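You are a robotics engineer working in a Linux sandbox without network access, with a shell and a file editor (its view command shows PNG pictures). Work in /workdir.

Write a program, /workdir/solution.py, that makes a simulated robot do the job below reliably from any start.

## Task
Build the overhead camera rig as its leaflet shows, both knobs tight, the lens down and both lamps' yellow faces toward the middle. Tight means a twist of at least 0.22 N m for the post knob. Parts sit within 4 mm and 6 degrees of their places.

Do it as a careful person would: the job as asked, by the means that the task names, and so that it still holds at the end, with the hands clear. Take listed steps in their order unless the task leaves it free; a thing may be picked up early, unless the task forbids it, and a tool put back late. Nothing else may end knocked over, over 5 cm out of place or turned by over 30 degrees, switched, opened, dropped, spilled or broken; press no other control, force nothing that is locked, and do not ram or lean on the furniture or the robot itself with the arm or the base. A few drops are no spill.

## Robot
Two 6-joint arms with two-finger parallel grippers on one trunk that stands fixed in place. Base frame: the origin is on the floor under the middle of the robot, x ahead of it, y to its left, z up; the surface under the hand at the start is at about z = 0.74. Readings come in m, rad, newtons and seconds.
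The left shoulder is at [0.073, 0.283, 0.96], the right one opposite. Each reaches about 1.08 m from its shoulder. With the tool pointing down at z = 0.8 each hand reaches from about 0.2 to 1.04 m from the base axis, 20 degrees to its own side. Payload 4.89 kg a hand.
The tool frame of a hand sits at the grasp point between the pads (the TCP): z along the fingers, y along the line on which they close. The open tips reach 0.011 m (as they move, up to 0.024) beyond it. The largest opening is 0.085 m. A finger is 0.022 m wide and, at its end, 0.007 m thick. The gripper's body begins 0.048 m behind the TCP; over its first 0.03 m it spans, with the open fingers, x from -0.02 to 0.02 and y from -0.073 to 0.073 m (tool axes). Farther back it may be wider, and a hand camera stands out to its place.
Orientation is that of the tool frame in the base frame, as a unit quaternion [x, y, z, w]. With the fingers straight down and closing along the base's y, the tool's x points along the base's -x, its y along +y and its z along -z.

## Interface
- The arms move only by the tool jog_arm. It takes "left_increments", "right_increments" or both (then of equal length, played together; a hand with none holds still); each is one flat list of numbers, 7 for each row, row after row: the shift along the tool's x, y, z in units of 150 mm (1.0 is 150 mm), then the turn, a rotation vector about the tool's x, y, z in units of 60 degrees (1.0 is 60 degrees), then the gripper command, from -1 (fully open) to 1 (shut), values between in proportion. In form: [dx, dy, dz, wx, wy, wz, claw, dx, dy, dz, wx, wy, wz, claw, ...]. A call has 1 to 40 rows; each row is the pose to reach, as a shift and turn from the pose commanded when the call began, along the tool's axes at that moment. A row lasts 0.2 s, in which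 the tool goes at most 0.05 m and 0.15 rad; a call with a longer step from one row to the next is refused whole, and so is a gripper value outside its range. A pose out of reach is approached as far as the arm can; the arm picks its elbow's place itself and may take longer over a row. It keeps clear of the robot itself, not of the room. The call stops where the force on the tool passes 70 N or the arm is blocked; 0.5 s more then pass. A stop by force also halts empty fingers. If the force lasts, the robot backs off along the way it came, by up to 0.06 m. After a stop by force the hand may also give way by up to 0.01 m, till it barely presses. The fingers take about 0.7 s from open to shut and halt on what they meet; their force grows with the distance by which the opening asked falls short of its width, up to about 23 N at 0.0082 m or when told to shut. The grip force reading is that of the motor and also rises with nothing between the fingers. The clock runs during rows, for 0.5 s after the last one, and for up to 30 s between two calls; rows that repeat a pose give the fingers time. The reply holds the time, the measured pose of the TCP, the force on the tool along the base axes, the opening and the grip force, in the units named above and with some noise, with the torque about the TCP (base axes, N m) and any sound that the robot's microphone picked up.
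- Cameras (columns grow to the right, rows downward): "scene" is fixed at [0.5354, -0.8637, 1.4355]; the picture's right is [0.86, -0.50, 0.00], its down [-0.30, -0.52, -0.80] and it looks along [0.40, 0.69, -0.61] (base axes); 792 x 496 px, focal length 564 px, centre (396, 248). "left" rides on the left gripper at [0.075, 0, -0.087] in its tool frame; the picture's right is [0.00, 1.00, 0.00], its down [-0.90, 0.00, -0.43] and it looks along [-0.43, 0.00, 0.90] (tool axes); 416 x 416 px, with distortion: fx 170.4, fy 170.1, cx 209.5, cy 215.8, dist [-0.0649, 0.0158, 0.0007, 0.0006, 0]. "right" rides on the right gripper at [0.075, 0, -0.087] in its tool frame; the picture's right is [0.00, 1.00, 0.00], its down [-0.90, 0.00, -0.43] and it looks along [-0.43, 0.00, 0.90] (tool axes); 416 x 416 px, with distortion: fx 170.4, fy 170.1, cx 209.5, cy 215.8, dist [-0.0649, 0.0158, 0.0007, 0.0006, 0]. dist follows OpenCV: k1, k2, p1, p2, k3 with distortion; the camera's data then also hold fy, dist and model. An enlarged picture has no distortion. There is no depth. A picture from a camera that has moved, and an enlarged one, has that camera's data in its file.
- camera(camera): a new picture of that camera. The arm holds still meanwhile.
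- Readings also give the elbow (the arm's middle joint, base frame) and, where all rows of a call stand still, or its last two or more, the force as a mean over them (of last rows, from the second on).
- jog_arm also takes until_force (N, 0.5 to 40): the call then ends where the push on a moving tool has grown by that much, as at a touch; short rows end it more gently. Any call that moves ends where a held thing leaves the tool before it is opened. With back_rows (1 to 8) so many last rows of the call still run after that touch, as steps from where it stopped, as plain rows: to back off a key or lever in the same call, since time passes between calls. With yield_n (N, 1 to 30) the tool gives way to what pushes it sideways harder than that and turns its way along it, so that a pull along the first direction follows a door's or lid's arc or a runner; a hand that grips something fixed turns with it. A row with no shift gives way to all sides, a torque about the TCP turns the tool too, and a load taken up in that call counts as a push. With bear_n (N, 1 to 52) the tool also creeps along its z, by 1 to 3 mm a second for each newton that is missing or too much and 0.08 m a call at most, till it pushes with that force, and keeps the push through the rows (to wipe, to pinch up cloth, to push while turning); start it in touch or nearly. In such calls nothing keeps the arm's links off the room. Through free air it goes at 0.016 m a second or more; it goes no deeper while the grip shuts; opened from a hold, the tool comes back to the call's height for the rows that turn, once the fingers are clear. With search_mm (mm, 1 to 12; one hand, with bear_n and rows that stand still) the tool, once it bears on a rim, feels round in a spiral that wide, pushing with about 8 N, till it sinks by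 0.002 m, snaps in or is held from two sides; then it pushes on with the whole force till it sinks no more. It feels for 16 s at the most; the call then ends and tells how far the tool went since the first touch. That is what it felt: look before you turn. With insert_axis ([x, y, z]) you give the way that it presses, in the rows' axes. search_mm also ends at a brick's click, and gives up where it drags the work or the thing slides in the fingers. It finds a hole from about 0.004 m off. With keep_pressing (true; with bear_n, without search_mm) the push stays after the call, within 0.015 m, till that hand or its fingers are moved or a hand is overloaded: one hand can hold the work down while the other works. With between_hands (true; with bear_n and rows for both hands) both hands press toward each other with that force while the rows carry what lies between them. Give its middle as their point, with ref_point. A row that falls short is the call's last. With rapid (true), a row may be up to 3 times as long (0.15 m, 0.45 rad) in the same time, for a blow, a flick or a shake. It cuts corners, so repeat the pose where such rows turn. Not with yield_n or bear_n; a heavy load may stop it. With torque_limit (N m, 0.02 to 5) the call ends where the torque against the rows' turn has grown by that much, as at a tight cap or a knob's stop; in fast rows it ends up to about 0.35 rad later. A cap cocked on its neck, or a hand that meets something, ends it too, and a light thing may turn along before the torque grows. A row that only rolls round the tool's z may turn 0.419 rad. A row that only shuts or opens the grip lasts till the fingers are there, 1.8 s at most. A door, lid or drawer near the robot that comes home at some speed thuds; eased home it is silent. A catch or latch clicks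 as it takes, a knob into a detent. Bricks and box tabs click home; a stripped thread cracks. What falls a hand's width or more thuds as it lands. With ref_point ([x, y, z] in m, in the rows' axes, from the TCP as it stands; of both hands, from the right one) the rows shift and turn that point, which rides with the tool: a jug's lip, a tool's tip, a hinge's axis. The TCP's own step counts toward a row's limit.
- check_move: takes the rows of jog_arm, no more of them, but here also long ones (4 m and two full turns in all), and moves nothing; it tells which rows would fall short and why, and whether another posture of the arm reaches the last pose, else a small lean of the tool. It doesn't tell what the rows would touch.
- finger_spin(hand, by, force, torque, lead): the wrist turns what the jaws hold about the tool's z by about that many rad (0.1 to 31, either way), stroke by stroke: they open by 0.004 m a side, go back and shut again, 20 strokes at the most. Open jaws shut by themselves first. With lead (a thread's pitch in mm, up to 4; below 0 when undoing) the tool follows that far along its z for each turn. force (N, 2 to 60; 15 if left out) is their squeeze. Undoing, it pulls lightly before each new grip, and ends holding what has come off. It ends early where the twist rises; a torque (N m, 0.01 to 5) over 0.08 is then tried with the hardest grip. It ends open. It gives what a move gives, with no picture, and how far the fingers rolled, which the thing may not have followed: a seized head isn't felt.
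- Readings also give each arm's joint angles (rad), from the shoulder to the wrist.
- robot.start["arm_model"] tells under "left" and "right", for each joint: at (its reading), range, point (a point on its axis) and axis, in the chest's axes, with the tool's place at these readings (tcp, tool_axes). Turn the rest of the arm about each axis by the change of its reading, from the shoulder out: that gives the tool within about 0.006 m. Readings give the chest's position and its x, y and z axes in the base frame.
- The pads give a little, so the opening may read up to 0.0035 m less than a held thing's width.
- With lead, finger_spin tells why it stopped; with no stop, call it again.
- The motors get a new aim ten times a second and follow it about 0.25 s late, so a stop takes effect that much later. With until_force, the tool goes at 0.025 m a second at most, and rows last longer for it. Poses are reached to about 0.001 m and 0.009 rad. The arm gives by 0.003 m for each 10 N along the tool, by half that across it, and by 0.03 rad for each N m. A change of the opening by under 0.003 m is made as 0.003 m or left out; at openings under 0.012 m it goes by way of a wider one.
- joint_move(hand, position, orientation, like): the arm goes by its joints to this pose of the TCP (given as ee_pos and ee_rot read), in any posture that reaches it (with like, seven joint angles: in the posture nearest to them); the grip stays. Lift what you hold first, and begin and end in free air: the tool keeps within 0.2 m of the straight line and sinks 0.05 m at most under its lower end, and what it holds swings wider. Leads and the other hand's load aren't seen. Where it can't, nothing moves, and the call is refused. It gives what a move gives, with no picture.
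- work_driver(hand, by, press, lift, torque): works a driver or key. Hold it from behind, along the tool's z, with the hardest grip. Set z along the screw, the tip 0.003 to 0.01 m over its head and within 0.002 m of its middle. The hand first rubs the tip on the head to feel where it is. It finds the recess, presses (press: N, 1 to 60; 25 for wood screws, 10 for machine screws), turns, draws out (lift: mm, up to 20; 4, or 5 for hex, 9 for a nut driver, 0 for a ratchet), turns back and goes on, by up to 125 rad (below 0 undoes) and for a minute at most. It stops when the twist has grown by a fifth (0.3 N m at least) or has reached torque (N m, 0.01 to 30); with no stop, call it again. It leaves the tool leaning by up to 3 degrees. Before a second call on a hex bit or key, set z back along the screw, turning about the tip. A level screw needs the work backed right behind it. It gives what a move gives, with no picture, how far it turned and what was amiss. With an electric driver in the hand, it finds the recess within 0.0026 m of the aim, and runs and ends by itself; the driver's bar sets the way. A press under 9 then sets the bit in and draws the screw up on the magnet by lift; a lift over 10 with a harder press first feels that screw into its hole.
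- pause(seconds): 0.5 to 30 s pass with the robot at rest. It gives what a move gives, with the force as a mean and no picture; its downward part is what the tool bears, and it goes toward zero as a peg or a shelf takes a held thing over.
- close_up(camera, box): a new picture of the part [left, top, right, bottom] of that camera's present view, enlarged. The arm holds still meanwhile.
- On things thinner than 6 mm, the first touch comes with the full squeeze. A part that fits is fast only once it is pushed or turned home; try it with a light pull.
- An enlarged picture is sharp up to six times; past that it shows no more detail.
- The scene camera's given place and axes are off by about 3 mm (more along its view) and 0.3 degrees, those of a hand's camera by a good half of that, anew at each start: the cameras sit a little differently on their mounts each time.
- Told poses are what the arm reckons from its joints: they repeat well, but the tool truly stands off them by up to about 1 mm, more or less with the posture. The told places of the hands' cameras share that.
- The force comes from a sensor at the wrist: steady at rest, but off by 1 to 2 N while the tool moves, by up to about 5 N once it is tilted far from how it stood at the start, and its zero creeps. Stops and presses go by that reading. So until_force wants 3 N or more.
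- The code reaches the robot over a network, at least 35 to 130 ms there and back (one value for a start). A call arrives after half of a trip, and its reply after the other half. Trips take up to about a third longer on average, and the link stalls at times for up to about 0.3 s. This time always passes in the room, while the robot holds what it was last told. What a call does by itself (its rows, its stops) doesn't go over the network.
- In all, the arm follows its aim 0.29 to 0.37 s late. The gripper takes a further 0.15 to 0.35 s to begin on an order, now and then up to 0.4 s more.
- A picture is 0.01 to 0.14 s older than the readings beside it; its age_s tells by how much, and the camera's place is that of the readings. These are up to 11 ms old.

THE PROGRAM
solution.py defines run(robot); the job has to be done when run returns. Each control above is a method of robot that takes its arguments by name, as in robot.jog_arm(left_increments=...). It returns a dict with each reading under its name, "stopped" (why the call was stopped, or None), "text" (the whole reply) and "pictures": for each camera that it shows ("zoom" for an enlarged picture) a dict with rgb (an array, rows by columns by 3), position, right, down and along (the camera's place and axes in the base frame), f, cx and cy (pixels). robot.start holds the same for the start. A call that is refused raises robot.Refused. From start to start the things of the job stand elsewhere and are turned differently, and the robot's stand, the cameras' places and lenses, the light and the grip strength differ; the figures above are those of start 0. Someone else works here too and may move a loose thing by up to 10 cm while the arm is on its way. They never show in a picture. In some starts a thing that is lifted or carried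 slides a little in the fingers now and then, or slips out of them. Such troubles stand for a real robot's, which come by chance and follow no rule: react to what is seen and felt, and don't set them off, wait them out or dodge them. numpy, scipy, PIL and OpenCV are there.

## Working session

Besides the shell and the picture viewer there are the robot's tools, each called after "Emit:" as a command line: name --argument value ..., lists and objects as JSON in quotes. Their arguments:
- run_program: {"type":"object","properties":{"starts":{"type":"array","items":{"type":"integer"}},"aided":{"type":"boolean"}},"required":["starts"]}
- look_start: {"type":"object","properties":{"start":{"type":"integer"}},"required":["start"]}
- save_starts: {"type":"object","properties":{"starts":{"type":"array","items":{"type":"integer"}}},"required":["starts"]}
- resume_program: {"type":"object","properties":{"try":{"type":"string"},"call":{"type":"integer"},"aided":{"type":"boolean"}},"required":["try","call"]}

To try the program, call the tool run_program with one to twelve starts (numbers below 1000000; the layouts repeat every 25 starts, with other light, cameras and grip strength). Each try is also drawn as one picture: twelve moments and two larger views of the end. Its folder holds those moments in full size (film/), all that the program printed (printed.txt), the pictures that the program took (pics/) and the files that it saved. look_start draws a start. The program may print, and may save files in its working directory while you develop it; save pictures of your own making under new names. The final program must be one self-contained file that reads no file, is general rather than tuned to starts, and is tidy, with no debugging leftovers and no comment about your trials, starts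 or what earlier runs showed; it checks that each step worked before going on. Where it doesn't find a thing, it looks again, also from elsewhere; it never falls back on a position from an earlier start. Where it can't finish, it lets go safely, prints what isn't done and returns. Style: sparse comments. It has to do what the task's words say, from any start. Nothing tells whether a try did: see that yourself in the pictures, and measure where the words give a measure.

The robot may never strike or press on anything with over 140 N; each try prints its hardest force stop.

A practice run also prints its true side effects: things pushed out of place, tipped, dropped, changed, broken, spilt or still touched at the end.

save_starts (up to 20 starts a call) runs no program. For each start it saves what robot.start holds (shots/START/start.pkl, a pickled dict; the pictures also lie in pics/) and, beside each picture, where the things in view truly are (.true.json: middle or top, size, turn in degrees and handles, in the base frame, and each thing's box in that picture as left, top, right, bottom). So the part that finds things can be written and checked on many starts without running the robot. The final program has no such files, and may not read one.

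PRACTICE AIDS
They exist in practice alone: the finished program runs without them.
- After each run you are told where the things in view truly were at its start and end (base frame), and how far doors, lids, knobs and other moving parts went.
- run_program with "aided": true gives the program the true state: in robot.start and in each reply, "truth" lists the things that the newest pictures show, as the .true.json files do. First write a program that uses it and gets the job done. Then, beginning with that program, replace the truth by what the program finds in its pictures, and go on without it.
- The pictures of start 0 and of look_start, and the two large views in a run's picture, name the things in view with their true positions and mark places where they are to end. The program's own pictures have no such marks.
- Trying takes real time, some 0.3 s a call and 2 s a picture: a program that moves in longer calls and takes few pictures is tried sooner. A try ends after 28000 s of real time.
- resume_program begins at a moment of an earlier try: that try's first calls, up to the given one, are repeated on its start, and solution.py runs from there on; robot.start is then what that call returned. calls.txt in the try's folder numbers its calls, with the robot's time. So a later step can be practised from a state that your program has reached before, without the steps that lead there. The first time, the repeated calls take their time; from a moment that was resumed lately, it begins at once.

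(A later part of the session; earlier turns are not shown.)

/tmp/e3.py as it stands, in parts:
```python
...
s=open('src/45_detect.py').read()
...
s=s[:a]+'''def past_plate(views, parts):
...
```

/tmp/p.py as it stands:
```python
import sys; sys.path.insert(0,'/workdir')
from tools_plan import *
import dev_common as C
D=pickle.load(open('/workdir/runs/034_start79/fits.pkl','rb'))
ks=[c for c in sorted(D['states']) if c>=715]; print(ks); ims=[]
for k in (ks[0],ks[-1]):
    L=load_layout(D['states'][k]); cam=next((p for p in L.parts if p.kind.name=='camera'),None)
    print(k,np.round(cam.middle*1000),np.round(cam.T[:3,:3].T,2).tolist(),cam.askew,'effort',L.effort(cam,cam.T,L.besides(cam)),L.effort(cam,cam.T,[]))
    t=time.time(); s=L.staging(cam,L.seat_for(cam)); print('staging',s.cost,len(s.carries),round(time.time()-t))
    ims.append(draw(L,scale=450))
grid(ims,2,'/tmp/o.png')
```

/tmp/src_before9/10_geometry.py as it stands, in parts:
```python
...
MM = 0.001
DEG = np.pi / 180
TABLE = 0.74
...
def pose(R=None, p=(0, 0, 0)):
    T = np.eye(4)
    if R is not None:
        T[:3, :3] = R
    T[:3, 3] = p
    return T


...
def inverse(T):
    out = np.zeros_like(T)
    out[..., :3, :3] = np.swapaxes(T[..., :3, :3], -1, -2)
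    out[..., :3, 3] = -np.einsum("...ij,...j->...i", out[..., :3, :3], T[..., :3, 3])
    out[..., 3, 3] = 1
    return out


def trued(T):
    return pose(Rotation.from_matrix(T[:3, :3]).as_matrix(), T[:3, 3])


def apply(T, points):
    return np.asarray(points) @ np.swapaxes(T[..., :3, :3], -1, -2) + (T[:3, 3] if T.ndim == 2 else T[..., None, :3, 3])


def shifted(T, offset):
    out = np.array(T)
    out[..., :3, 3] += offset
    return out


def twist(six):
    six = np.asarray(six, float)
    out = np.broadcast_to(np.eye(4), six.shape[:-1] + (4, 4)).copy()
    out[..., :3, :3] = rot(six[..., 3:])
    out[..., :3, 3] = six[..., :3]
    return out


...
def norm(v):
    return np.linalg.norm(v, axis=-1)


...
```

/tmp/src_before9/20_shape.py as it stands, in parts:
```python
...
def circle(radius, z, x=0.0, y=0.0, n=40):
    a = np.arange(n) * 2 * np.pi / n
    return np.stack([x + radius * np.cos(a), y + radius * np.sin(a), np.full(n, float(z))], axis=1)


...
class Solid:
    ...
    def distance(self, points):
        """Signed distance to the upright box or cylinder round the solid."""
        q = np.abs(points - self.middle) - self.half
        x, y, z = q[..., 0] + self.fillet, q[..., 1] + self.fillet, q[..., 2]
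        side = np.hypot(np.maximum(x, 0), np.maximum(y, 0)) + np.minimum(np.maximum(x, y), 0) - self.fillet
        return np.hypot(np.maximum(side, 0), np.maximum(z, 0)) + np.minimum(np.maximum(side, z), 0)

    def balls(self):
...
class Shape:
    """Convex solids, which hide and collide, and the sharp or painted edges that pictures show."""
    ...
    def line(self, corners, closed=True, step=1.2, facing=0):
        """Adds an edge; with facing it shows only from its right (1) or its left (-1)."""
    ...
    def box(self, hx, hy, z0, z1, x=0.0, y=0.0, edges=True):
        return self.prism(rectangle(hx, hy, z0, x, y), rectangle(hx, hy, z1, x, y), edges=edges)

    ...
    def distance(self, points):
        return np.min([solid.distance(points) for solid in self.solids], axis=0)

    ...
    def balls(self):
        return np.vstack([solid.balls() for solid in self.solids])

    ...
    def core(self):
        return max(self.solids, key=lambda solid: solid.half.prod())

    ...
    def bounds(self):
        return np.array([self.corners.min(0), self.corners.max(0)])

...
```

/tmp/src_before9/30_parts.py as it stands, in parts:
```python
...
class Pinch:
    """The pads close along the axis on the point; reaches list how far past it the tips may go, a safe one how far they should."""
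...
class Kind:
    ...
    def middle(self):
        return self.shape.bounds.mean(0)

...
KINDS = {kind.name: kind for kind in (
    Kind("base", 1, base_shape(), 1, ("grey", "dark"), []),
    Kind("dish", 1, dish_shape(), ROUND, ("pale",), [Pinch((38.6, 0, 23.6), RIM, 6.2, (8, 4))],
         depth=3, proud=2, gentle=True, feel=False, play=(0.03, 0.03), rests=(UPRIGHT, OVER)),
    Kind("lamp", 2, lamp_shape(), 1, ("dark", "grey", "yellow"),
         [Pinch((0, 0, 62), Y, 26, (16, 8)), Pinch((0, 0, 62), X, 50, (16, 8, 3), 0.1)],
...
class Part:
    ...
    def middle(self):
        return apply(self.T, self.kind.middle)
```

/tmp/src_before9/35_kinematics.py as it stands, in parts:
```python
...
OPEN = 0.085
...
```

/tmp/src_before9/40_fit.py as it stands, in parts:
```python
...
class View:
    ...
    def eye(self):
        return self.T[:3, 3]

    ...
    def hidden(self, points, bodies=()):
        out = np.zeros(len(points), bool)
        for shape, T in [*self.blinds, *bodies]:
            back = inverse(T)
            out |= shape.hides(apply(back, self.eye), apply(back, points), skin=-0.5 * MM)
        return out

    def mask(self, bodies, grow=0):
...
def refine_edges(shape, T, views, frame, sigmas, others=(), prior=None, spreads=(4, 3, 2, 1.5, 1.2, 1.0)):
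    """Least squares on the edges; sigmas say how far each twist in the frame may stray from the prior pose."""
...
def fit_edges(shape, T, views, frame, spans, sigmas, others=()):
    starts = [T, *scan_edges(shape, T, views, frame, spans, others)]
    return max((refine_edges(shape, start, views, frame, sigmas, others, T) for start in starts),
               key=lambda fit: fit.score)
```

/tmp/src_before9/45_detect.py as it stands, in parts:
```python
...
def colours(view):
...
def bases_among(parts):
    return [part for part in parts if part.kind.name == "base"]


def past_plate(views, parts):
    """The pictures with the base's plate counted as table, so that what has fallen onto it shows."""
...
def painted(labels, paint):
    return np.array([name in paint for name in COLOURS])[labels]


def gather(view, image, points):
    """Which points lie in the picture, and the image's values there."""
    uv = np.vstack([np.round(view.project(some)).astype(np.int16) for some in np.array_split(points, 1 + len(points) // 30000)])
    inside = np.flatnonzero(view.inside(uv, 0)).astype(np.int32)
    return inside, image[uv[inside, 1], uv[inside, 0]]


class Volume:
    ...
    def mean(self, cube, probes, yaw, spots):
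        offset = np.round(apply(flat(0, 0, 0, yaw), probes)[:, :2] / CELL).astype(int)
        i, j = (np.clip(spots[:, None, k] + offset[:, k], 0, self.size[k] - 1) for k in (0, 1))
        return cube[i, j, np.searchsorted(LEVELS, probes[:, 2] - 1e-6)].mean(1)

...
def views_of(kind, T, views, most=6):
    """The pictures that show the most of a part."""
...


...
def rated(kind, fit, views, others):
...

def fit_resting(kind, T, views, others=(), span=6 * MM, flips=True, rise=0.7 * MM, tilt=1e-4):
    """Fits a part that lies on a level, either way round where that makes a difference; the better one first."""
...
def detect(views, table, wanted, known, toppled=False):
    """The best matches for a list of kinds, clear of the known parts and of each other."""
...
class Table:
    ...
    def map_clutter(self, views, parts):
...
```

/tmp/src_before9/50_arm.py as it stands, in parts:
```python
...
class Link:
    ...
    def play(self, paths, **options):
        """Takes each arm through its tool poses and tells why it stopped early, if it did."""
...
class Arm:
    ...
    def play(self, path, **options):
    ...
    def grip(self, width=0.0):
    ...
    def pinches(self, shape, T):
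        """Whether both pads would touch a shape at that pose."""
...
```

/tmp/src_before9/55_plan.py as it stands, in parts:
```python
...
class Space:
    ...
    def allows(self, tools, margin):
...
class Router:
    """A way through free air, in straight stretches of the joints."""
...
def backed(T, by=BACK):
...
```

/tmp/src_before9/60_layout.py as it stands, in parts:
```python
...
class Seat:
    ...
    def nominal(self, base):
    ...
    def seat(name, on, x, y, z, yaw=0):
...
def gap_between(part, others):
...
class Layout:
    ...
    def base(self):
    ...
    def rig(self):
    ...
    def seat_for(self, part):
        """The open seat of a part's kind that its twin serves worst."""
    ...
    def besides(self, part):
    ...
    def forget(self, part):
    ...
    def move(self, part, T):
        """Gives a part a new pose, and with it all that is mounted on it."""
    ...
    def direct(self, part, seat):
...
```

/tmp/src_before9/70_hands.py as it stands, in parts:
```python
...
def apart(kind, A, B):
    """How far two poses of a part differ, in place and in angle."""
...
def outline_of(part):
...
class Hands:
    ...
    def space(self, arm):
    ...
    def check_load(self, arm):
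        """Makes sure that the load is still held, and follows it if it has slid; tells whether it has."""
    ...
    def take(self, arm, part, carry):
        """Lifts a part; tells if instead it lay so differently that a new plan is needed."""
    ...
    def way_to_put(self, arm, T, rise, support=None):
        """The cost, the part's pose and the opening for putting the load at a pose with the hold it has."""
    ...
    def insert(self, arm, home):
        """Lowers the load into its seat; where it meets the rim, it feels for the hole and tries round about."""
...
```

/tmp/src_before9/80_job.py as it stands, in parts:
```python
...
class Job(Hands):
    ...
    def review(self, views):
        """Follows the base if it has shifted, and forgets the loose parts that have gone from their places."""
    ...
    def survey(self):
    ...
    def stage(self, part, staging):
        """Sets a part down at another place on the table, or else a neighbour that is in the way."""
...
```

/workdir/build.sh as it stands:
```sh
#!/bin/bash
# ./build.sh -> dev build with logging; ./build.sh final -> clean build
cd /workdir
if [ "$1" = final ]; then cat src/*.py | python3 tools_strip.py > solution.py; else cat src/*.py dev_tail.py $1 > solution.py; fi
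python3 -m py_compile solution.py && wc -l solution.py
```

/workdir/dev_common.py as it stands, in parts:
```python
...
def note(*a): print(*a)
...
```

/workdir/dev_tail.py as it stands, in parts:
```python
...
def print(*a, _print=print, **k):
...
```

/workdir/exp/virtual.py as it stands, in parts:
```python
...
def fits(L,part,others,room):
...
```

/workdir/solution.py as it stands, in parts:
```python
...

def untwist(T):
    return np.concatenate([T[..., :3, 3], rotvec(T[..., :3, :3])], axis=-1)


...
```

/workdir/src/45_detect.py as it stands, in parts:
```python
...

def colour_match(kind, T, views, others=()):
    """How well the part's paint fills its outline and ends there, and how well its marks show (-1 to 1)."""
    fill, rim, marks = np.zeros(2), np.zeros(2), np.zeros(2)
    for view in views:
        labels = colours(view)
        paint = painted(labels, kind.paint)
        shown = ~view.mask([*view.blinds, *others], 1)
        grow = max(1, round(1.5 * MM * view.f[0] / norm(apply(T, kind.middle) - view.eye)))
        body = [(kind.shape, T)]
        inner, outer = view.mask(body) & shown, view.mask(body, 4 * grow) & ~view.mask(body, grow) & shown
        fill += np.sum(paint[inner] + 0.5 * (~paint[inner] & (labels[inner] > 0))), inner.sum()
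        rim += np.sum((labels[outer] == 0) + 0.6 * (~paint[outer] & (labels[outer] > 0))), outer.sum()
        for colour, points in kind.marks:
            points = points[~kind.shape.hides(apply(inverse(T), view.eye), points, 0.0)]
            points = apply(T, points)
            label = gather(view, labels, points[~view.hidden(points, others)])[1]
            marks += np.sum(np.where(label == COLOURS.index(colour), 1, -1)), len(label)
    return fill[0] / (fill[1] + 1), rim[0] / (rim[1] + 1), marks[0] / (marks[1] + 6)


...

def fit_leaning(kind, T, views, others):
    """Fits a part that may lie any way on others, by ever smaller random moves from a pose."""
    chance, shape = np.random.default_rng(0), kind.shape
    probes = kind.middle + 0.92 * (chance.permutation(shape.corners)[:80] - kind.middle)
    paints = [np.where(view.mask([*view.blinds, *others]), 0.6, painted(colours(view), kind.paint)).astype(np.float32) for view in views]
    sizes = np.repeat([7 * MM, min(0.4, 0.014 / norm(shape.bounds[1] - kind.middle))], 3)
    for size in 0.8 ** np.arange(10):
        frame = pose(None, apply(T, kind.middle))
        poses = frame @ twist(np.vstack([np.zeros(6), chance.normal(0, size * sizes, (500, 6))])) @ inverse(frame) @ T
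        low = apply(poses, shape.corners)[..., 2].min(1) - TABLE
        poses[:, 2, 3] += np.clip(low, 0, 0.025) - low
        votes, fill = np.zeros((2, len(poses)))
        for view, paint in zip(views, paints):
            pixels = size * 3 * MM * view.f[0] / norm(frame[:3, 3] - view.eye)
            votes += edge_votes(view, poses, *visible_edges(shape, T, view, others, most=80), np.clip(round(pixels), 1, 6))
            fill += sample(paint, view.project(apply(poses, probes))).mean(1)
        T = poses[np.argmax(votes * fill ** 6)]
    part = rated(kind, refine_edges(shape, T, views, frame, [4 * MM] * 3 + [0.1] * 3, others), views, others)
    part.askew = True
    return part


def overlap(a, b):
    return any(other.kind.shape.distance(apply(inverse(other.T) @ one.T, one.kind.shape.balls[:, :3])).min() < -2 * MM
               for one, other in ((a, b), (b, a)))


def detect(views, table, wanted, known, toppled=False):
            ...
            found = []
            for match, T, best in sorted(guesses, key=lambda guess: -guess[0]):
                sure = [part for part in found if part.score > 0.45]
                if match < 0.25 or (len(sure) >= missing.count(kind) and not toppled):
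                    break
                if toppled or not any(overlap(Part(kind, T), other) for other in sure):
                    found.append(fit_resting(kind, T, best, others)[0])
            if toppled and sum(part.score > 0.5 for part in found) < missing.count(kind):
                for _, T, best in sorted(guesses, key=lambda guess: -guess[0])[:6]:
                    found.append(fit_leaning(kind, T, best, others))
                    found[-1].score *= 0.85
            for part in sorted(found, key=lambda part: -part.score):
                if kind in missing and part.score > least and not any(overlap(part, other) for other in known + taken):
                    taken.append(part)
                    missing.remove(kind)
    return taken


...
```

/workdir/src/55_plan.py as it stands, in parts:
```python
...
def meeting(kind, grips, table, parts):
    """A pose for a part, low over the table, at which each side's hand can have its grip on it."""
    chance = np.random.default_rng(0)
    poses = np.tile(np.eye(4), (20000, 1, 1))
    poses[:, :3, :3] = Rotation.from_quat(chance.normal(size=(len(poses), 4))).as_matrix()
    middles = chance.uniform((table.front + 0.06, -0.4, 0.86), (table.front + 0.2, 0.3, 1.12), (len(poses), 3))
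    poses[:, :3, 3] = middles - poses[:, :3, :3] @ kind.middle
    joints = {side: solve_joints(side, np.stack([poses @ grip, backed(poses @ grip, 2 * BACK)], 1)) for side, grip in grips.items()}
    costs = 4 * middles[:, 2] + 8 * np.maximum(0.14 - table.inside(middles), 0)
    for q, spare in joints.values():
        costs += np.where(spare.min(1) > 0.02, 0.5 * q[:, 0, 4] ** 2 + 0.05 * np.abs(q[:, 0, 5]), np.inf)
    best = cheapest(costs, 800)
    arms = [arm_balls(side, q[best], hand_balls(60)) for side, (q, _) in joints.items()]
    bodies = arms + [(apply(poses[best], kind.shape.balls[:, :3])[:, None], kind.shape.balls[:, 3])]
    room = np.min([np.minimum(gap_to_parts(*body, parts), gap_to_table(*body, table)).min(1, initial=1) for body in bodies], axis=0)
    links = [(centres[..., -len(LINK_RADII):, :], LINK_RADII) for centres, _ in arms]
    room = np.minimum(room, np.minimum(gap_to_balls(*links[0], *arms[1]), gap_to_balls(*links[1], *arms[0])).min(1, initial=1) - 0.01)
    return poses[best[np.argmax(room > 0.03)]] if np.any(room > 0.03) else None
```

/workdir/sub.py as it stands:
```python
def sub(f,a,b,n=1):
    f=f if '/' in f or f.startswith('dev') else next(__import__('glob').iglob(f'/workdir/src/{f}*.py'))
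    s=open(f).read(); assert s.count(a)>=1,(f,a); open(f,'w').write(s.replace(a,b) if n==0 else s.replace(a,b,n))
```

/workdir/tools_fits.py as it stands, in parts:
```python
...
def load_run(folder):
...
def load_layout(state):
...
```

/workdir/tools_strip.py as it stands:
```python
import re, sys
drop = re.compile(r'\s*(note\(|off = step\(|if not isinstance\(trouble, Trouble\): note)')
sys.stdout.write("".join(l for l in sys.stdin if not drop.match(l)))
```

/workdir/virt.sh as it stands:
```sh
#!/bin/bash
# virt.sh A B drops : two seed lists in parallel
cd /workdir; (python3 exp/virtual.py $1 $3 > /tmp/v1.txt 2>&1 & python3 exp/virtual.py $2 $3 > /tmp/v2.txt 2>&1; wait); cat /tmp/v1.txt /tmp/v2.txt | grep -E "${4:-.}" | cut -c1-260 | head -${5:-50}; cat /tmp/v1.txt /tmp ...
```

```bash
cd /workdir && python3 - <<'E'
from sub import sub
sub('45','''def colour_match(kind, T, views, others=()):
    """How well the part's paint fills its outline and ends there, and how well its marks show (-1 to 1)."""
    fill, rim, marks = np.zeros(2), np.zeros(2), np.zeros(2)
    for view in views:
        labels = colours(view)
        paint = painted(labels, kind.paint)
        shown = ~view.mask([*view.blinds, *others], 1)
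''','''def unlike(kind, shape):
    return any(other.shape is shape and set(other.paint).isdisjoint(kind.paint) for other in KINDS.values())


def colour_match(kind, T, views, others=()):
    """How well the part's paint fills its outline and ends there, and how well its marks show (-1 to 1)."""
    fill, rim, marks = np.zeros(2), np.zeros(2), np.zeros(2)
    under = [unlike(kind, shape) and apply(U, shape.core.corners)[:, 2].max() < apply(T, kind.middle)[2] for shape, U in others]
    for view in views:
        paint = painted(colours(view), kind.paint)
        labels = colours(view) * (paint | ~view.mask(itertools.compress(others, under), 1))
        shown = ~view.mask(view.blinds + [body for body, low in zip(others, under) if not low], 1)
''')
sub('45','''    sizes = np.repeat([7 * MM, min(0.4, 0.014 / norm(shape.bounds[1] - kind.middle))], 3)
    for size in 0.8 ** np.arange(10):
        frame = pose(None, apply(T, kind.middle))
        poses = frame @ twist(np.vstack([np.zeros(6), chance.normal(0, size * sizes, (500, 6))])) @ inverse(frame) @ T
        low = apply(poses, shape.corners)[..., 2].min(1) - TABLE
        poses[:, 2, 3] += np.clip(low, 0, 0.025) - low
        votes, fill = np.zeros((2, len(poses)))
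        for view, paint in zip(views, paints):
            pixels = size * 3 * MM * view.f[0] / norm(frame[:3, 3] - view.eye)
''','''    highest = apply(T, shape.corners)[:, 2].min() + 0.025
    for size in 0.8 ** np.arange(10):
        poses = jiggled(kind, T, size * 7 * MM, chance)
        low = apply(poses, shape.corners)[..., 2].min(1)
        poses[:, 2, 3] += np.clip(low, TABLE, highest) - low
        votes, fill = np.zeros((2, len(poses)))
        for view, paint in zip(views, paints):
            pixels = size * 3 * MM * view.f[0] / norm(apply(T, kind.middle) - view.eye)
''')
sub('45','''    part = rated(kind, refine_edges(shape, T, views, frame, [4 * MM] * 3 + [0.1] * 3, others), views, others)
    part.askew = True
    return part


def overlap(a, b):
    return any(other.kind.shape.distance(apply(inverse(other.T) @ one.T, one.kind.shape.balls[:, :3])).min() < -2 * MM
               for one, other in ((a, b), (b, a)))
''','''    fit = refine_edges(shape, T, views, pose(None, apply(T, kind.middle)), [4 * MM] * 3 + [0.1] * 3, others)
    part = rated(kind, fit, views, others)
    part.askew = True
    return part


def paint_share(kind, cells, views, known):
    """For points in the room, the share of the pictures with a free view of them that show a kind's paint there."""
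    alike = [part.body for part in known if not unlike(kind, part.kind.shape)]
    votes = np.zeros((len(views), len(cells)), np.int8)
    for view, vote in zip(views, votes):
        image = (2 * painted(colours(view), kind.paint) - 1) * ~view.mask(view.blinds + alike, 2)
        inside, values = gather(view, image, cells)
        vote[inside] = values
    likely = np.flatnonzero(np.sum(votes > 0, axis=0) > np.maximum(2, 0.4 * np.sum(votes < 0, axis=0)))
    for view, vote in zip(views, votes):
        vote[likely[view.hidden(cells[likely], [part.body for part in known])]] = 0
    share = np.zeros(len(cells))
    share[likely] = np.sum(votes[:, likely] > 0, axis=0) / np.maximum(np.abs(votes[:, likely]).sum(0), 4)
    return share


def stray_poses(kind, base, views, known):
    """Poses in which a part that has fallen onto the rig would fill the room that shows its paint."""
    pitch, first, chance = 5 * MM, np.array([-0.3, -0.18, 0.005]), np.random.default_rng(0)
    cells = np.stack(np.meshgrid(*[np.arange(low, high, pitch) for low, high in zip(first, (0.3, 0.18, 0.26))], indexing="ij"), axis=-1)
    share = paint_share(kind, apply(base.T, cells.reshape(-1, 3)), views, known).reshape(cells.shape[:3]) ** 3
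    probes = chance.uniform(*kind.shape.bounds + [[-0.015], [0.015]], (4000, 3))
    gaps = kind.shape.distance(probes)
    inner, outer = probes[gaps < -MM][:60], probes[(gaps > 7 * MM) & (gaps < 0.015)][:60]

    def match(poses):
        within, around = (ndimage.map_coordinates(share, ((apply(poses, points) - first) / pitch).T, order=1).mean(0)
                          for points in (inner, outer))
        return within - 0.6 * around

    spots, found = cells[share > 0.5], []
    for _ in range(4 if len(spots) else 0):
        poses = random_turns(5000, chance) @ pose(None, -kind.middle)
        poses = shifted(poses, chance.choice(spots, len(poses)))
        for size in 0.8 ** np.arange(10):
            poses = jiggled(kind, poses[match(poses).argmax()], size * 0.02, chance)
        if match(poses).max() > 0.15:
            found.append(base.T @ poses[match(poses).argmax()])
    return found


def overlap(a, b):
    depth = 8 * MM if a.askew else 2 * MM
    return any(other.kind.shape.distance(apply(inverse(other.T) @ one.T, one.kind.shape.balls[:, :3])).min() < -depth
               for one, other in ((a, b), (b, a)))
''')
sub('45','''def fit_leaning(kind, T, views, others):''','''def jiggled(kind, T, size, chance):
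    """A pose, and many others at random round it."""
    frame = pose(None, apply(T, kind.middle))
    sizes = np.repeat([size, size / max(0.018, norm(kind.shape.bounds[1] - kind.middle) / 2)], 3)
    return frame @ twist(np.vstack([np.zeros(6), chance.normal(0, sizes, (500, 6))])) @ inverse(frame) @ T


def fit_leaning(kind, T, views, others):''')
sub('45','''                for _, T, best in sorted(guesses, key=lambda guess: -guess[0])[:6]:
                    found.append(fit_leaning(kind, T, best, others))
                    found[-1].score *= 0.85
''','''                poses = [T for _, T, _ in sorted(guesses, key=lambda guess: -guess[0])[:6]]
                for T in poses + [T for base in bases_among(known) for T in stray_poses(kind, base, views, known + taken)]:
                    found.append(fit_leaning(kind, T, views_of(kind, T, views), others))
                    found[-1].score *= 0.85
''')
sub('10','''def untwist(T):''','''def random_turns(count, chance):
    return twist(np.c_[np.zeros((count, 3)), Rotation.from_quat(chance.normal(size=(count, 4))).as_rotvec()])


def untwist(T):''')
sub('55','''    poses = np.tile(np.eye(4), (20000, 1, 1))
    poses[:, :3, :3] = Rotation.from_quat(chance.normal(size=(len(poses), 4))).as_matrix()
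''','''    poses = random_turns(20000, chance)
''')
E
cat > /tmp/s.py <<'E'
import sys,time; sys.path.insert(0,'/workdir')
from tools_fits import *
D=load_run('/workdir/runs/034_start100')
L=load_layout(D['states'][518])
print([k.name for k in L.missing])
for a in (2,4,6):
    vs=[D['view'][n] for n in D['surveys'][a]+D['surveys'][a+1]]
    t=time.time(); P=stray_poses(KINDS['bar'],L.base,past_plate(vs,L.parts),L.parts); print(round(time.time()-t,1),[(apply(T,KINDS['bar'].middle)*1000,T[2,:3]) for T in P])
    t=time.time(); f=detect(vs,L.table,L.missing,L.parts,True); print(round(time.time()-t,1),[(p.kind.name,round(p.score,2),p.middle*1000,p.T[:3,:3].T.ravel()) for p in f])
E
python3 /tmp/s.py 2>&1 | cut -c1-400 | tail -20
```

```text
['bar']
4.3 [(array([ 833.2 , -114.24,  831.12]), array([0.4 , 0.06, 0.91])), (array([ 839.83, -143.47,  822.27]), array([-0.31, -0.84, -0.44])), (array([ 829.78, -113.18,  814.72]), array([-0.42, -0.02, -0.91])), (array([ 832.75, -184.97,  847.36]), array([-0.43,  0.02, -0.9 ]))]
53.9 [('bar', np.float64(0.44), array([ 832.4 , -111.45,  809.08]), array([-0.05, -0.91,  0.42, -0.98, -0.04, -0.19,  0.19, -0.42, -0.89]))]
4.8 [(array([ 801.9 , -115.5 ,  834.19]), array([ 0.48,  0.87, -0.13])), (array([830.77, -54.5 , 807.22]), array([0.39, 0.19, 0.9 ])), (array([ 829.26, -128.74,  819.51]), array([ 0.43, -0.02, -0.9 ])), (array([ 831.57, -122.53,  816.05]), array([ 0.43, -0.06, -0.9 ]))]
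54.3 [('bar', np.float64(0.44), array([830.7 , -89.7 , 803.53]), array([-0.05, -0.91,  0.42, -1.  ,  0.05,  0.  , -0.02, -0.42, -0.91]))]
3.8 [(array([ 829.59, -109.53,  814.32]), array([-0.41, -0.13, -0.9 ])), (array([ 829.9 , -132.87,  820.85]), array([-0.42, -0.13, -0.9 ])), (array([ 829.89, -124.87,  843.5 ]), array([-0.44,  0.2 ,  0.87])), (array([ 823.86, -155.83,  852.5 ]), array([-0.42,  0.07,  0.91]))]
40.8 [('bar', np.float64(0.48), array([830.52, -92.58, 804.86]), array([ 0.05,  0.91, -0.42,  1.  , -0.05,  0.  , -0.02, -0.42, -0.91]))]
```

```bash
cd /workdir && python3 - <<'E'
from sub import sub
sub('45','''    fit = refine_edges(shape, T, views, pose(None, apply(T, kind.middle)), [4 * MM] * 3 + [0.1] * 3, others)
    part = rated(kind, fit, views, others)
''','''    half, sigmas = shape.bounds[1] - kind.middle, [0.01] * 3 + [0.1] * 3
    T = refine_edges(shape, T, views, T @ pose(None, kind.middle), sigmas, others).T
    fit = fit_edges(shape, T, views, T @ pose(None, kind.middle), [*0.3 * half * (half > 0.06), 0, 0, 0], sigmas, others)
    part = rated(kind, fit, views, others)
''')
E
cat > /tmp/s.py <<'E'
import sys,time; sys.path.insert(0,'/workdir')
from tools_fits import *
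D=load_run('/workdir/runs/034_start100')
L=load_layout(D['states'][518]); K=KINDS['bar']; others=[p.body for p in L.parts]
for a in (2,4,6):
    vs=past_plate([D['view'][n] for n in D['surveys'][a]+D['surveys'][a+1]],L.parts)
    t=time.time(); P=stray_poses(K,L.base,vs,L.parts)
    for T in P:
        t=time.time(); best=views_of(K,T,vs); p=fit_leaning(K,T,best,others); print(a,round(time.time()-t,1),apply(T,K.middle)*1000,'->',round(p.score,2),p.middle*1000,p.T[:3,:3].T.ravel(),[o.kind.name for o in L.parts if overlap(p,o)])
E
python3 /tmp/s.py 2>&1 | cut -c1-400 | tail -20
```

```text
2 1.8 [ 833.2  -114.24  831.12] -> 0.54 [ 831.76 -123.86  814.85] [-0.05 -0.9   0.42 -0.98 -0.04 -0.2   0.19 -0.42 -0.88] []
2 1.4 [ 839.83 -143.47  822.27] -> 0.05 [ 849.97 -113.04  815.51] [-0.13  0.95 -0.29  0.49 -0.19 -0.85 -0.86 -0.25 -0.44] []
2 1.6 [ 829.78 -113.18  814.72] -> 0.52 [ 829.47 -114.19  834.94] [ 0.05  0.91 -0.42 -1.    0.05 -0.    0.02  0.42  0.91] []
2 1.5 [ 832.75 -184.97  847.36] -> 0.4 [ 830.21 -152.67  828.27] [ 0.05  0.9  -0.42  0.98  0.04  0.19  0.19 -0.42 -0.89] []
4 1.4 [ 801.9  -115.5   834.19] -> 0.07 [ 828.98 -119.15  816.82] [ 0.2  -0.95  0.23 -0.19  0.19  0.96 -0.96 -0.23 -0.14] []
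4 1.7 [830.77 -54.5  807.22] -> 0.53 [ 829.5  -114.51  834.76] [-0.05 -0.91  0.42  1.   -0.05 -0.    0.02  0.42  0.91] []
4 1.5 [ 829.26 -128.74  819.51] -> 0.55 [ 832.02 -123.03  813.88] [-0.04 -0.91  0.42 -0.98 -0.04 -0.19  0.19 -0.42 -0.89] []
4 1.7 [ 831.57 -122.53  816.05] -> 0.52 [ 829.59 -114.23  834.51] [-0.05 -0.91  0.42  1.   -0.05 -0.    0.02  0.42  0.91] []
6 1.5 [ 829.59 -109.53  814.32] -> 0.58 [ 829.95 -103.39  809.87] [ 0.05  0.91 -0.42  1.   -0.05  0.   -0.02 -0.42 -0.91] []
6 1.6 [ 829.9  -132.87  820.85] -> 0.55 [ 829.55 -113.95  834.33] [-0.05 -0.91  0.42  1.   -0.05 -0.    0.02  0.42  0.91] []
6 1.8 [ 829.89 -124.87  843.5 ] -> 0.31 [ 829.45 -114.41  834.14] [-0.03 -0.93  0.37  1.   -0.03  0.02 -0.01  0.37  0.93] []
6 1.4 [ 823.86 -155.83  852.5 ] -> 0.2 [ 829.89 -118.77  826.4 ] [ 0.03  0.95 -0.32 -0.99 -0.01 -0.11 -0.11  0.32  0.94] []
```

```bash
cd /workdir && python3 - <<'E'
from sub import sub
sub('30','''    shape = Shape().box(168, 25, 0, 10).line(circle(18.5, 10))
''','''    shape = Shape().box(168, 25, 0, 10).hole(18.5, 0, 10)
''')
sub('30','''        shape.line(circle(5, 10, side * 150))
''','''        shape.hole(5, 0, 10, side * 150)
''')
sub('30','''    shape = Shape().box(70, 25, 0, 8).line(circle(18.5, 8))
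''','''    shape = Shape().box(70, 25, 0, 8).hole(18.5, 0, 8)
''')
sub('30','''side * 50.5).line(circle(3.7, 8, side * 62))''','''side * 50.5).hole(3.7, 0, 8, side * 62)''')
sub('20','''    def prism(self, *rings, edges=True):
        self.solids.append(Solid(np.vstack(rings)))
        if edges:
            for ring in rings:
                self.line(ring)
            for corners in zip(*rings):
                self.line(corners, closed=False)
        return self
''','''    def hole(self, radius, z0, z1, x=0.0):
        return self.line(circle(radius, z0, x)).line(circle(radius, z1, x))

    def prism(self, *rings, edges=True):
        self.solids.append(Solid(np.vstack(rings)))
        if edges:
            for ring in rings:
                self.line(ring)
            for corners in zip(*rings):
                self.line(corners, closed=False)
        return self
''')
E
grep -n "edges=" src/*.py | cut -c1-160; python3 /tmp/s.py 2>&1 | cut -c1-400 | tail -20
```

```text
src/20_shape.py:82:    def prism(self, *rings, edges=True):
src/20_shape.py:91:    def box(self, hx, hy, z0, z1, x=0.0, y=0.0, edges=True):
src/20_shape.py:92:        return self.prism(rectangle(hx, hy, z0, x, y), rectangle(hx, hy, z1, x, y), edges=edges)
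src/35_kinematics.py:86:    shape = Shape().box(22, 24, -75, -47, edges=False).lathe([(34, -62), (39, -75), (39, -125)], n=16)
src/35_kinematics.py:88:        shape.box(11.3, 7.3, end - 38, end + 0.5, 0, k * (half + 7), edges=False)
src/35_kinematics.py:89:        shape.prism(rectangle(19, 18, end - 37, 0, k * (half + 16)), rectangle(20, 35, -75, 0, k * 40), edges=False)
2 1.7 [ 833.2  -114.24  831.12] -> 0.47 [ 831.64 -123.42  815.2 ] [-0.05 -0.9   0.42 -0.98 -0.04 -0.2   0.2  -0.42 -0.88] []
2 1.5 [ 839.83 -143.47  822.27] -> 0.09 [ 844.07 -121.08  818.95] [-0.    0.95 -0.3   0.36 -0.28 -0.89 -0.93 -0.11 -0.35] []
2 1.6 [ 829.78 -113.18  814.72] -> 0.6 [ 829.05 -121.79  818.65] [ 0.05  0.91 -0.42  1.   -0.05 -0.   -0.02 -0.42 -0.91] []
2 1.5 [ 832.75 -184.97  847.36] -> 0.35 [ 830.32 -150.01  827.2 ] [ 0.05  0.9  -0.42  0.98  0.04  0.19  0.19 -0.42 -0.88] []
4 1.4 [ 801.9  -115.5   834.19] -> 0.06 [ 824.71 -119.51  828.17] [ 0.16 -0.95  0.25 -0.04  0.25  0.97 -0.99 -0.17  0.  ] []
4 1.3 [830.77 -54.5  807.22] -> 0.16 [840.51 -61.76 801.3 ] [ 0.09 -0.95  0.29  1.    0.09 -0.   -0.02  0.29  0.96] []
4 1.6 [ 829.26 -128.74  819.51] -> 0.51 [ 832.05 -122.5   813.73] [-0.05 -0.91  0.42 -0.98 -0.04 -0.19  0.19 -0.42 -0.89] []
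4 1.6 [ 831.57 -122.53  816.05] -> 0.59 [ 829.29 -121.51  817.81] [-0.05 -0.91  0.42 -1.    0.05 -0.   -0.02 -0.42 -0.91] []
6 1.5 [ 829.59 -109.53  814.32] -> 0.34 [ 829.56 -120.02  818.31] [ 0.03  0.94 -0.35  1.   -0.02  0.03  0.02 -0.35 -0.94] []
6 1.6 [ 829.9  -132.87  820.85] -> 0.62 [ 829.17 -121.4   817.88] [ 0.05  0.91 -0.42  1.   -0.05 -0.   -0.02 -0.42 -0.91] []
6 1.8 [ 829.89 -124.87  843.5 ] -> 0.62 [ 829.17 -121.39  817.89] [-0.05 -0.91  0.42 -1.    0.05  0.   -0.02 -0.42 -0.91] []
6 1.7 [ 823.86 -155.83  852.5 ] -> 0.62 [ 829.17 -121.4   817.89] [-0.05 -0.91  0.42 -1.    0.05  0.   -0.02 -0.42 -0.91] []
```

```bash
cd /workdir && python3 - <<'E'
from sub import sub
sub('45','for _ in range(4 if len(spots) else 0):','for _ in range(6 if len(spots) else 0):')
E
cat > /tmp/s2.py <<'E'
import sys,time; sys.path.insert(0,'/workdir')
from tools_fits import *
import os
for run in sorted(glob.glob('/workdir/runs/03[0234]_start*')):
    if not os.path.exists(run+'/fits.pkl'): continue
    D=load_run(run)
    for a in range(2,min(len(D['surveys'])-1,6),2):
        c=max(k for k in D['states'] if k<=D['surveys'][a][0]); L=load_layout(D['states'][c])
        dish=L.seats[1].part
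        if dish is None: continue
        vs=[D['view'][n] for n in D['surveys'][a]+D['surveys'][a+1]]
        if run.endswith('100'): L.parts.append(Part(KINDS['bar'],pose(np.array([[-0.05,-0.91,0.42],[-1,0.05,0],[-0.02,-0.42,-0.91]]).T))); p=L.parts[-1]; p.T=trued(p.T); p.T[:3,3]+=np.array([.8292,-.1214,.8179])-p.middle
        others=[p.body for p in L.besides(dish)]
        best=past_plate(views_of(dish.kind,dish.T,vs),L.rig)
        seen=fit_resting(dish.kind,dish.T,best,others,15*MM,False,3*MM,0.05)[0]
        print(run[-13:],len(L.rig),round(seen.score,2),(seen.middle-dish.middle)*1000,round(apart(dish.kind,seen.T,dish.T)[1]/DEG,1),flush=True)
E
timeout 550 python3 /tmp/s2.py 2>&1 | cut -c1-200 | tail -50
```

```text
s/030_start48 11 0.64 [-1.09  0.81 -1.7 ] 0.3
s/030_start49 7 0.69 [ 0.58  0.77 -0.92] 0.6
s/032_start12 12 0.6 [ 0.79 -0.51  0.73] 1.2
s/032_start12 12 0.67 [ 0.55 -0.81  1.33] 0.8
s/032_start14 2 0.57 [ 1.82  0.31 -1.09] 0.9
s/032_start17 12 0.7 [-0.28  1.03  0.59] 0.7
s/032_start18 9 0.63 [-0.22 -0.2   0.81] 1.7
s/032_start19 8 0.67 [ 0.84  0.44 -0.58] 0.3
s/033_start38 10 0.6 [-0.44  0.79  0.71] 1.4
s/033_start38 14 0.68 [-0.6   0.16  0.42] 0.6
s/033_start44 7 0.65 [ 1.65 -0.37  2.07] 0.4
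s/033_start62 6 0.57 [ 0.71  0.62 -0.72] 0.8
/034_start100 8 0.48 [-1.61 -8.95  2.07] 7.5
/034_start100 8 0.48 [-1.4  -9.14  1.61] 7.3
/034_start101 7 0.6 [-0.43  1.69 -0.41] 0.2
s/034_start45 8 0.53 [ 1.77  1.44 -1.67] 2.6
s/034_start45 8 0.58 [ 0.6   1.29 -1.81] 1.8
s/034_start46 7 0.66 [-0.07  0.06  1.65] 0.5
s/034_start78 6 0.66 [0.09 0.13 0.18] 0.4
s/034_start79 7 0.57 [ 0.69  0.38 -1.17] 0.4
s/034_start79 12 0.67 [-0.65  0.88  0.39] 0.3
s/034_start97 6 0.7 [-0.33  0.36 -1.59] 0.4
s/034_start97 7 0.7 [ 0.29  0.67 -0.49] 0.6
```

```bash
cd /workdir && python3 - <<'E'
from sub import sub
sub('80','''        """Follows the base if it has shifted, and forgets the loose parts that have gone from their places."""
        layout = self.layout
        if len(layout.rig) == 1:
            layout.seats[0].part = None
        for part in layout.loose + layout.rig[:1]:
''','''        """Follows the base if it has shifted, and forgets loose parts that have gone and a dish knocked off its low ring."""
        layout, ring = self.layout, self.layout.seats[1]
        if len(layout.rig) == 1:
            layout.seats[0].part = None
        for part in layout.loose + [seat.part for seat in layout.seats[:2] if seat.part]:
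''')
sub('80','''                    layout.move(part, seen.T)
            elif seen.score < 0.3 and not part.askew:
''','''                    layout.move(part, seen.T)
            elif part is ring.part:
                note("dish seen", round(seen.score, 2), (seen.middle - part.middle) * 1000)
                if seen.score < 0.25 or norm((seen.middle - part.middle)[:2]) > 3.5 * MM:
                    ring.part = None
                    layout.forget(part)
            elif seen.score < 0.3 and not part.askew:
''')
sub('80','''        """Lays down the parts that lie on others before their turn, and looks for what they may have hidden."""
        layout = self.layout
        due = next((seat.kind for seat in layout.seats if not seat.done), None) if len(layout.rig) > 1 else None
        for part in layout.loose:
            if part.askew and part.kind is not due:
                staging = layout.staging(part, layout.seat_for(part))
                note("LEANER", part.kind.name, staging.cost)
                if staging.carries:
                    self.stage(part, staging)
                    if layout.missing:
                        self.survey()
''','''        """Lays down the parts that lie on others, the highest first, and looks at what they lay on."""
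        layout = self.layout
        for _ in range(5):
            for part in sorted((part for part in layout.loose if part.askew), key=lambda part: -part.middle[2]):
                staging = layout.staging(part, layout.seat_for(part))
                note("LEANER", part.kind.name, staging.cost)
                if staging.carries:
                    break
            else:
                return
            if self.stage(part, staging):
                self.survey()
''')
sub('60','''        rig = [Part(s.kind, s.nominal(self.site)) for s in earlier]
''','''        rig = [Part(s.kind, s.nominal(self.site)) for s in self.seats if s in earlier or s.part]
''')
sub('60','gap_between(there, others) < min(4 * MM, gap_between(part, others))','gap_between(there, others) < min(0.01, gap_between(part, others))')
sub('30','''         + [Pinch((-34, 0, 37.2), Z, 30.4, (4, 0), 0.5, tuple(range(-70, 71, 10)))],
''','''         + [Pinch((-34, 0, 37.2), Z, 30.4, (4, 0), 0.5, tuple(range(-110, 111, 10))),
            Pinch((0, 0, 26.2), Z, 52.4, (6, 0), 1.2, tuple(range(-120, 121, 10)))],
''')
E
cat > /tmp/s.py <<'E'
import sys,time; sys.path.insert(0,'/workdir')
from tools_plan import *
import dev_common as C
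D=load_run('/workdir/runs/034_start100')
L=load_layout(D['states'][518])
class J(Job):
    def __init__(s,L): s.layout=L; s.arms={}
j=J(L)
vs=[D['view'][n] for n in D['surveys'][4]+D['surveys'][5]]
j.review(vs); print([k.name for k in L.missing])
f=detect(vs,L.table,L.missing,L.parts,True); print([(p.kind.name,round(p.score,2),p.askew,p.middle*1000,p.T[2,:3]) for p in f])
L.parts+=f; L.table.map_clutter(vs,L.parts)
for p in f:
    t=time.time(); s=L.staging(p,L.seat_for(p)); print(p.kind.name,s.cost,[(c.side,c.take[:3,3]*1000,c.take[:3,2]) for c in s.carries],round(time.time()-t))
bar=f[0]; L.parts.remove(bar)
if len(f)>1:
    p=f[1]; s=L.staging(p,L.seat_for(p)); print(p.kind.name,s.cost, L.direct(p,L.seat_for(p)).cost)
E
(python3 /tmp/s.py 2>&1 | cut -c1-400 | tail -20) & (python3 /tmp/p.py 2>&1 | cut -c1-300); wait
```

```text
[720, 746, 800, 846, 892, 938]
720 [ 951. -342.  767.] [[-0.73, 0.68, 0.0], [-0.0, -0.0, 1.0], [0.68, 0.73, 0.0]] False effort 0.701421440920287 0.60500599832445
staging 3.2905117990811488 2 3
938 [ 921. -315.  767.] [[0.58, -0.81, -0.0], [0.0, 0.0, -1.0], [0.81, 0.58, 0.0]] False effort 0.8365031273869108 0.5382240279892885
staging 2.974696802082135 2 3
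base seen 0.44 [ 2.14 -0.16  0.3  -0.    0.    1.72]
dish seen 0.12 [-1.13 -7.68  0.44]
['dish', 'bar']
[('bar', np.float64(0.48), True, array([ 829.12, -121.99,  818.29]), array([ 0.42,  0.  , -0.91])), ('dish', np.float64(0.41), True, array([851.06, -79.04, 770.29]), array([-0.12, -0.06,  0.99]))]
bar 2.7387272777110585 [(-1, array([ 828.94, -125.79,  842.52]), array([ 0.02,  0.43, -0.9 ])), (1, array([696.43,  86.32, 922.87]), array([-0.53, -0.6 , -0.6 ]))] 2
dish inf [] 0
dish 0.6548698968000114 0.14010124623024628
```

```bash
cd /workdir && cat > exp/drop.py <<'E'

# dev: lets go of some parts once, anywhere in the carry
DROPPED = set()
_bring = Job.bring
_chance = np.random.default_rng(time.time_ns() % 1000003)
DROP_KINDS = set(_chance.choice([k for k in KINDS if k != "base"], 3, replace=False))
def _br(self, arm, T, height, support=None):
    part = arm.load
    if support is not None and part.kind.name not in DROPPED and part.kind.name in DROP_KINDS:
        DROPPED.add(part.kind.name)
        cost, U, opening = self.way_to_put(arm, T, height, support)
        tools = np.array([shifted(U, Z * (height + extra)) @ inverse(arm.held) for extra in (0.035, 0.02, 0.008, 0)])
        allowed = self.space(arm).allows(tools, 0.0)
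        rows = Router(self.space(arm), arm.T, tools[allowed.argmax() if allowed.any() else -1]).rows()
        n = int(_chance.integers(len(rows) // 4, len(rows)))
        arm.play(rows[:n + 1] + [rows[n]] * 2)
        U = arm.T @ arm.held
        note("DROP", part.kind.name, n, len(rows), "low", round((outline_of(Part(part.kind, U))[:, 2].min() - TABLE) * 1000), U[:3, 3] * 1000)
        arm.claw = float(np.clip(1 - 2 * (arm.width + 0.012) / OPEN, -1, 1))
        arm.play([arm.T] * 6)
        arm.play([backed(arm.T, 0.02)] + [backed(arm.T, 0.04)] * 3)
        arm.grip()
        self.check_load(arm)
    return _bring(self, arm, T, height, support)
Job.bring = _br
E
./virt.sh 12,13,14,15,16,17,18,19,20,21,22,23,24, 0,1,2,3,4,5,6,7,8,9,10,11, 0 2>&1 | cut -c1-170
```

```text
12 ok 59s B:bar N:camx3 F:cam F:kno
13 ok 42s B:bar F:pos
14 ok 42s B:bar B:hoo F:kno F:lam
15 ok 35s S:kno
16 ok 49s B:bar F:kno F:pos
17 ok 42s B:bar F:cra F:kno
18 ok 45s B:bar F:kno F:pos
19 ok 44s B:barx2 C:lam B:bar F:kno F:pos
20 ok 36s F:cra F:kno F:pos
21 ok 42s B:bar F:kno
22 ok 40s S:kno
23 ok 44s B:bar F:kno S:pos
24 ok 40s F:knox2
0 ok 47s B:barx2 C:cra B:bar F:knox2
1 ok 40s F:knox2 F:pos
2 ok 45s B:bar F:kno S:pos
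3 ok 36s F:knox2
4 ok 43s B:bar F:cra F:kno F:pos
5 ok 35s S:kno
6 ok 36s F:kno
7 ok 40s F:cra F:kno F:pos
8 ok 33s F:kno
9 ok 42s B:bar F:knox2
10 ok 52s B:barx2 C:lam B:bar F:cra F:kno
11 ok 62s B:bar F:kno
25 ok 0 failed
```

```bash
cd /workdir && cp -r src versions/src_035 && ./build.sh exp/drop.py
```

```text
2757 solution.py
```

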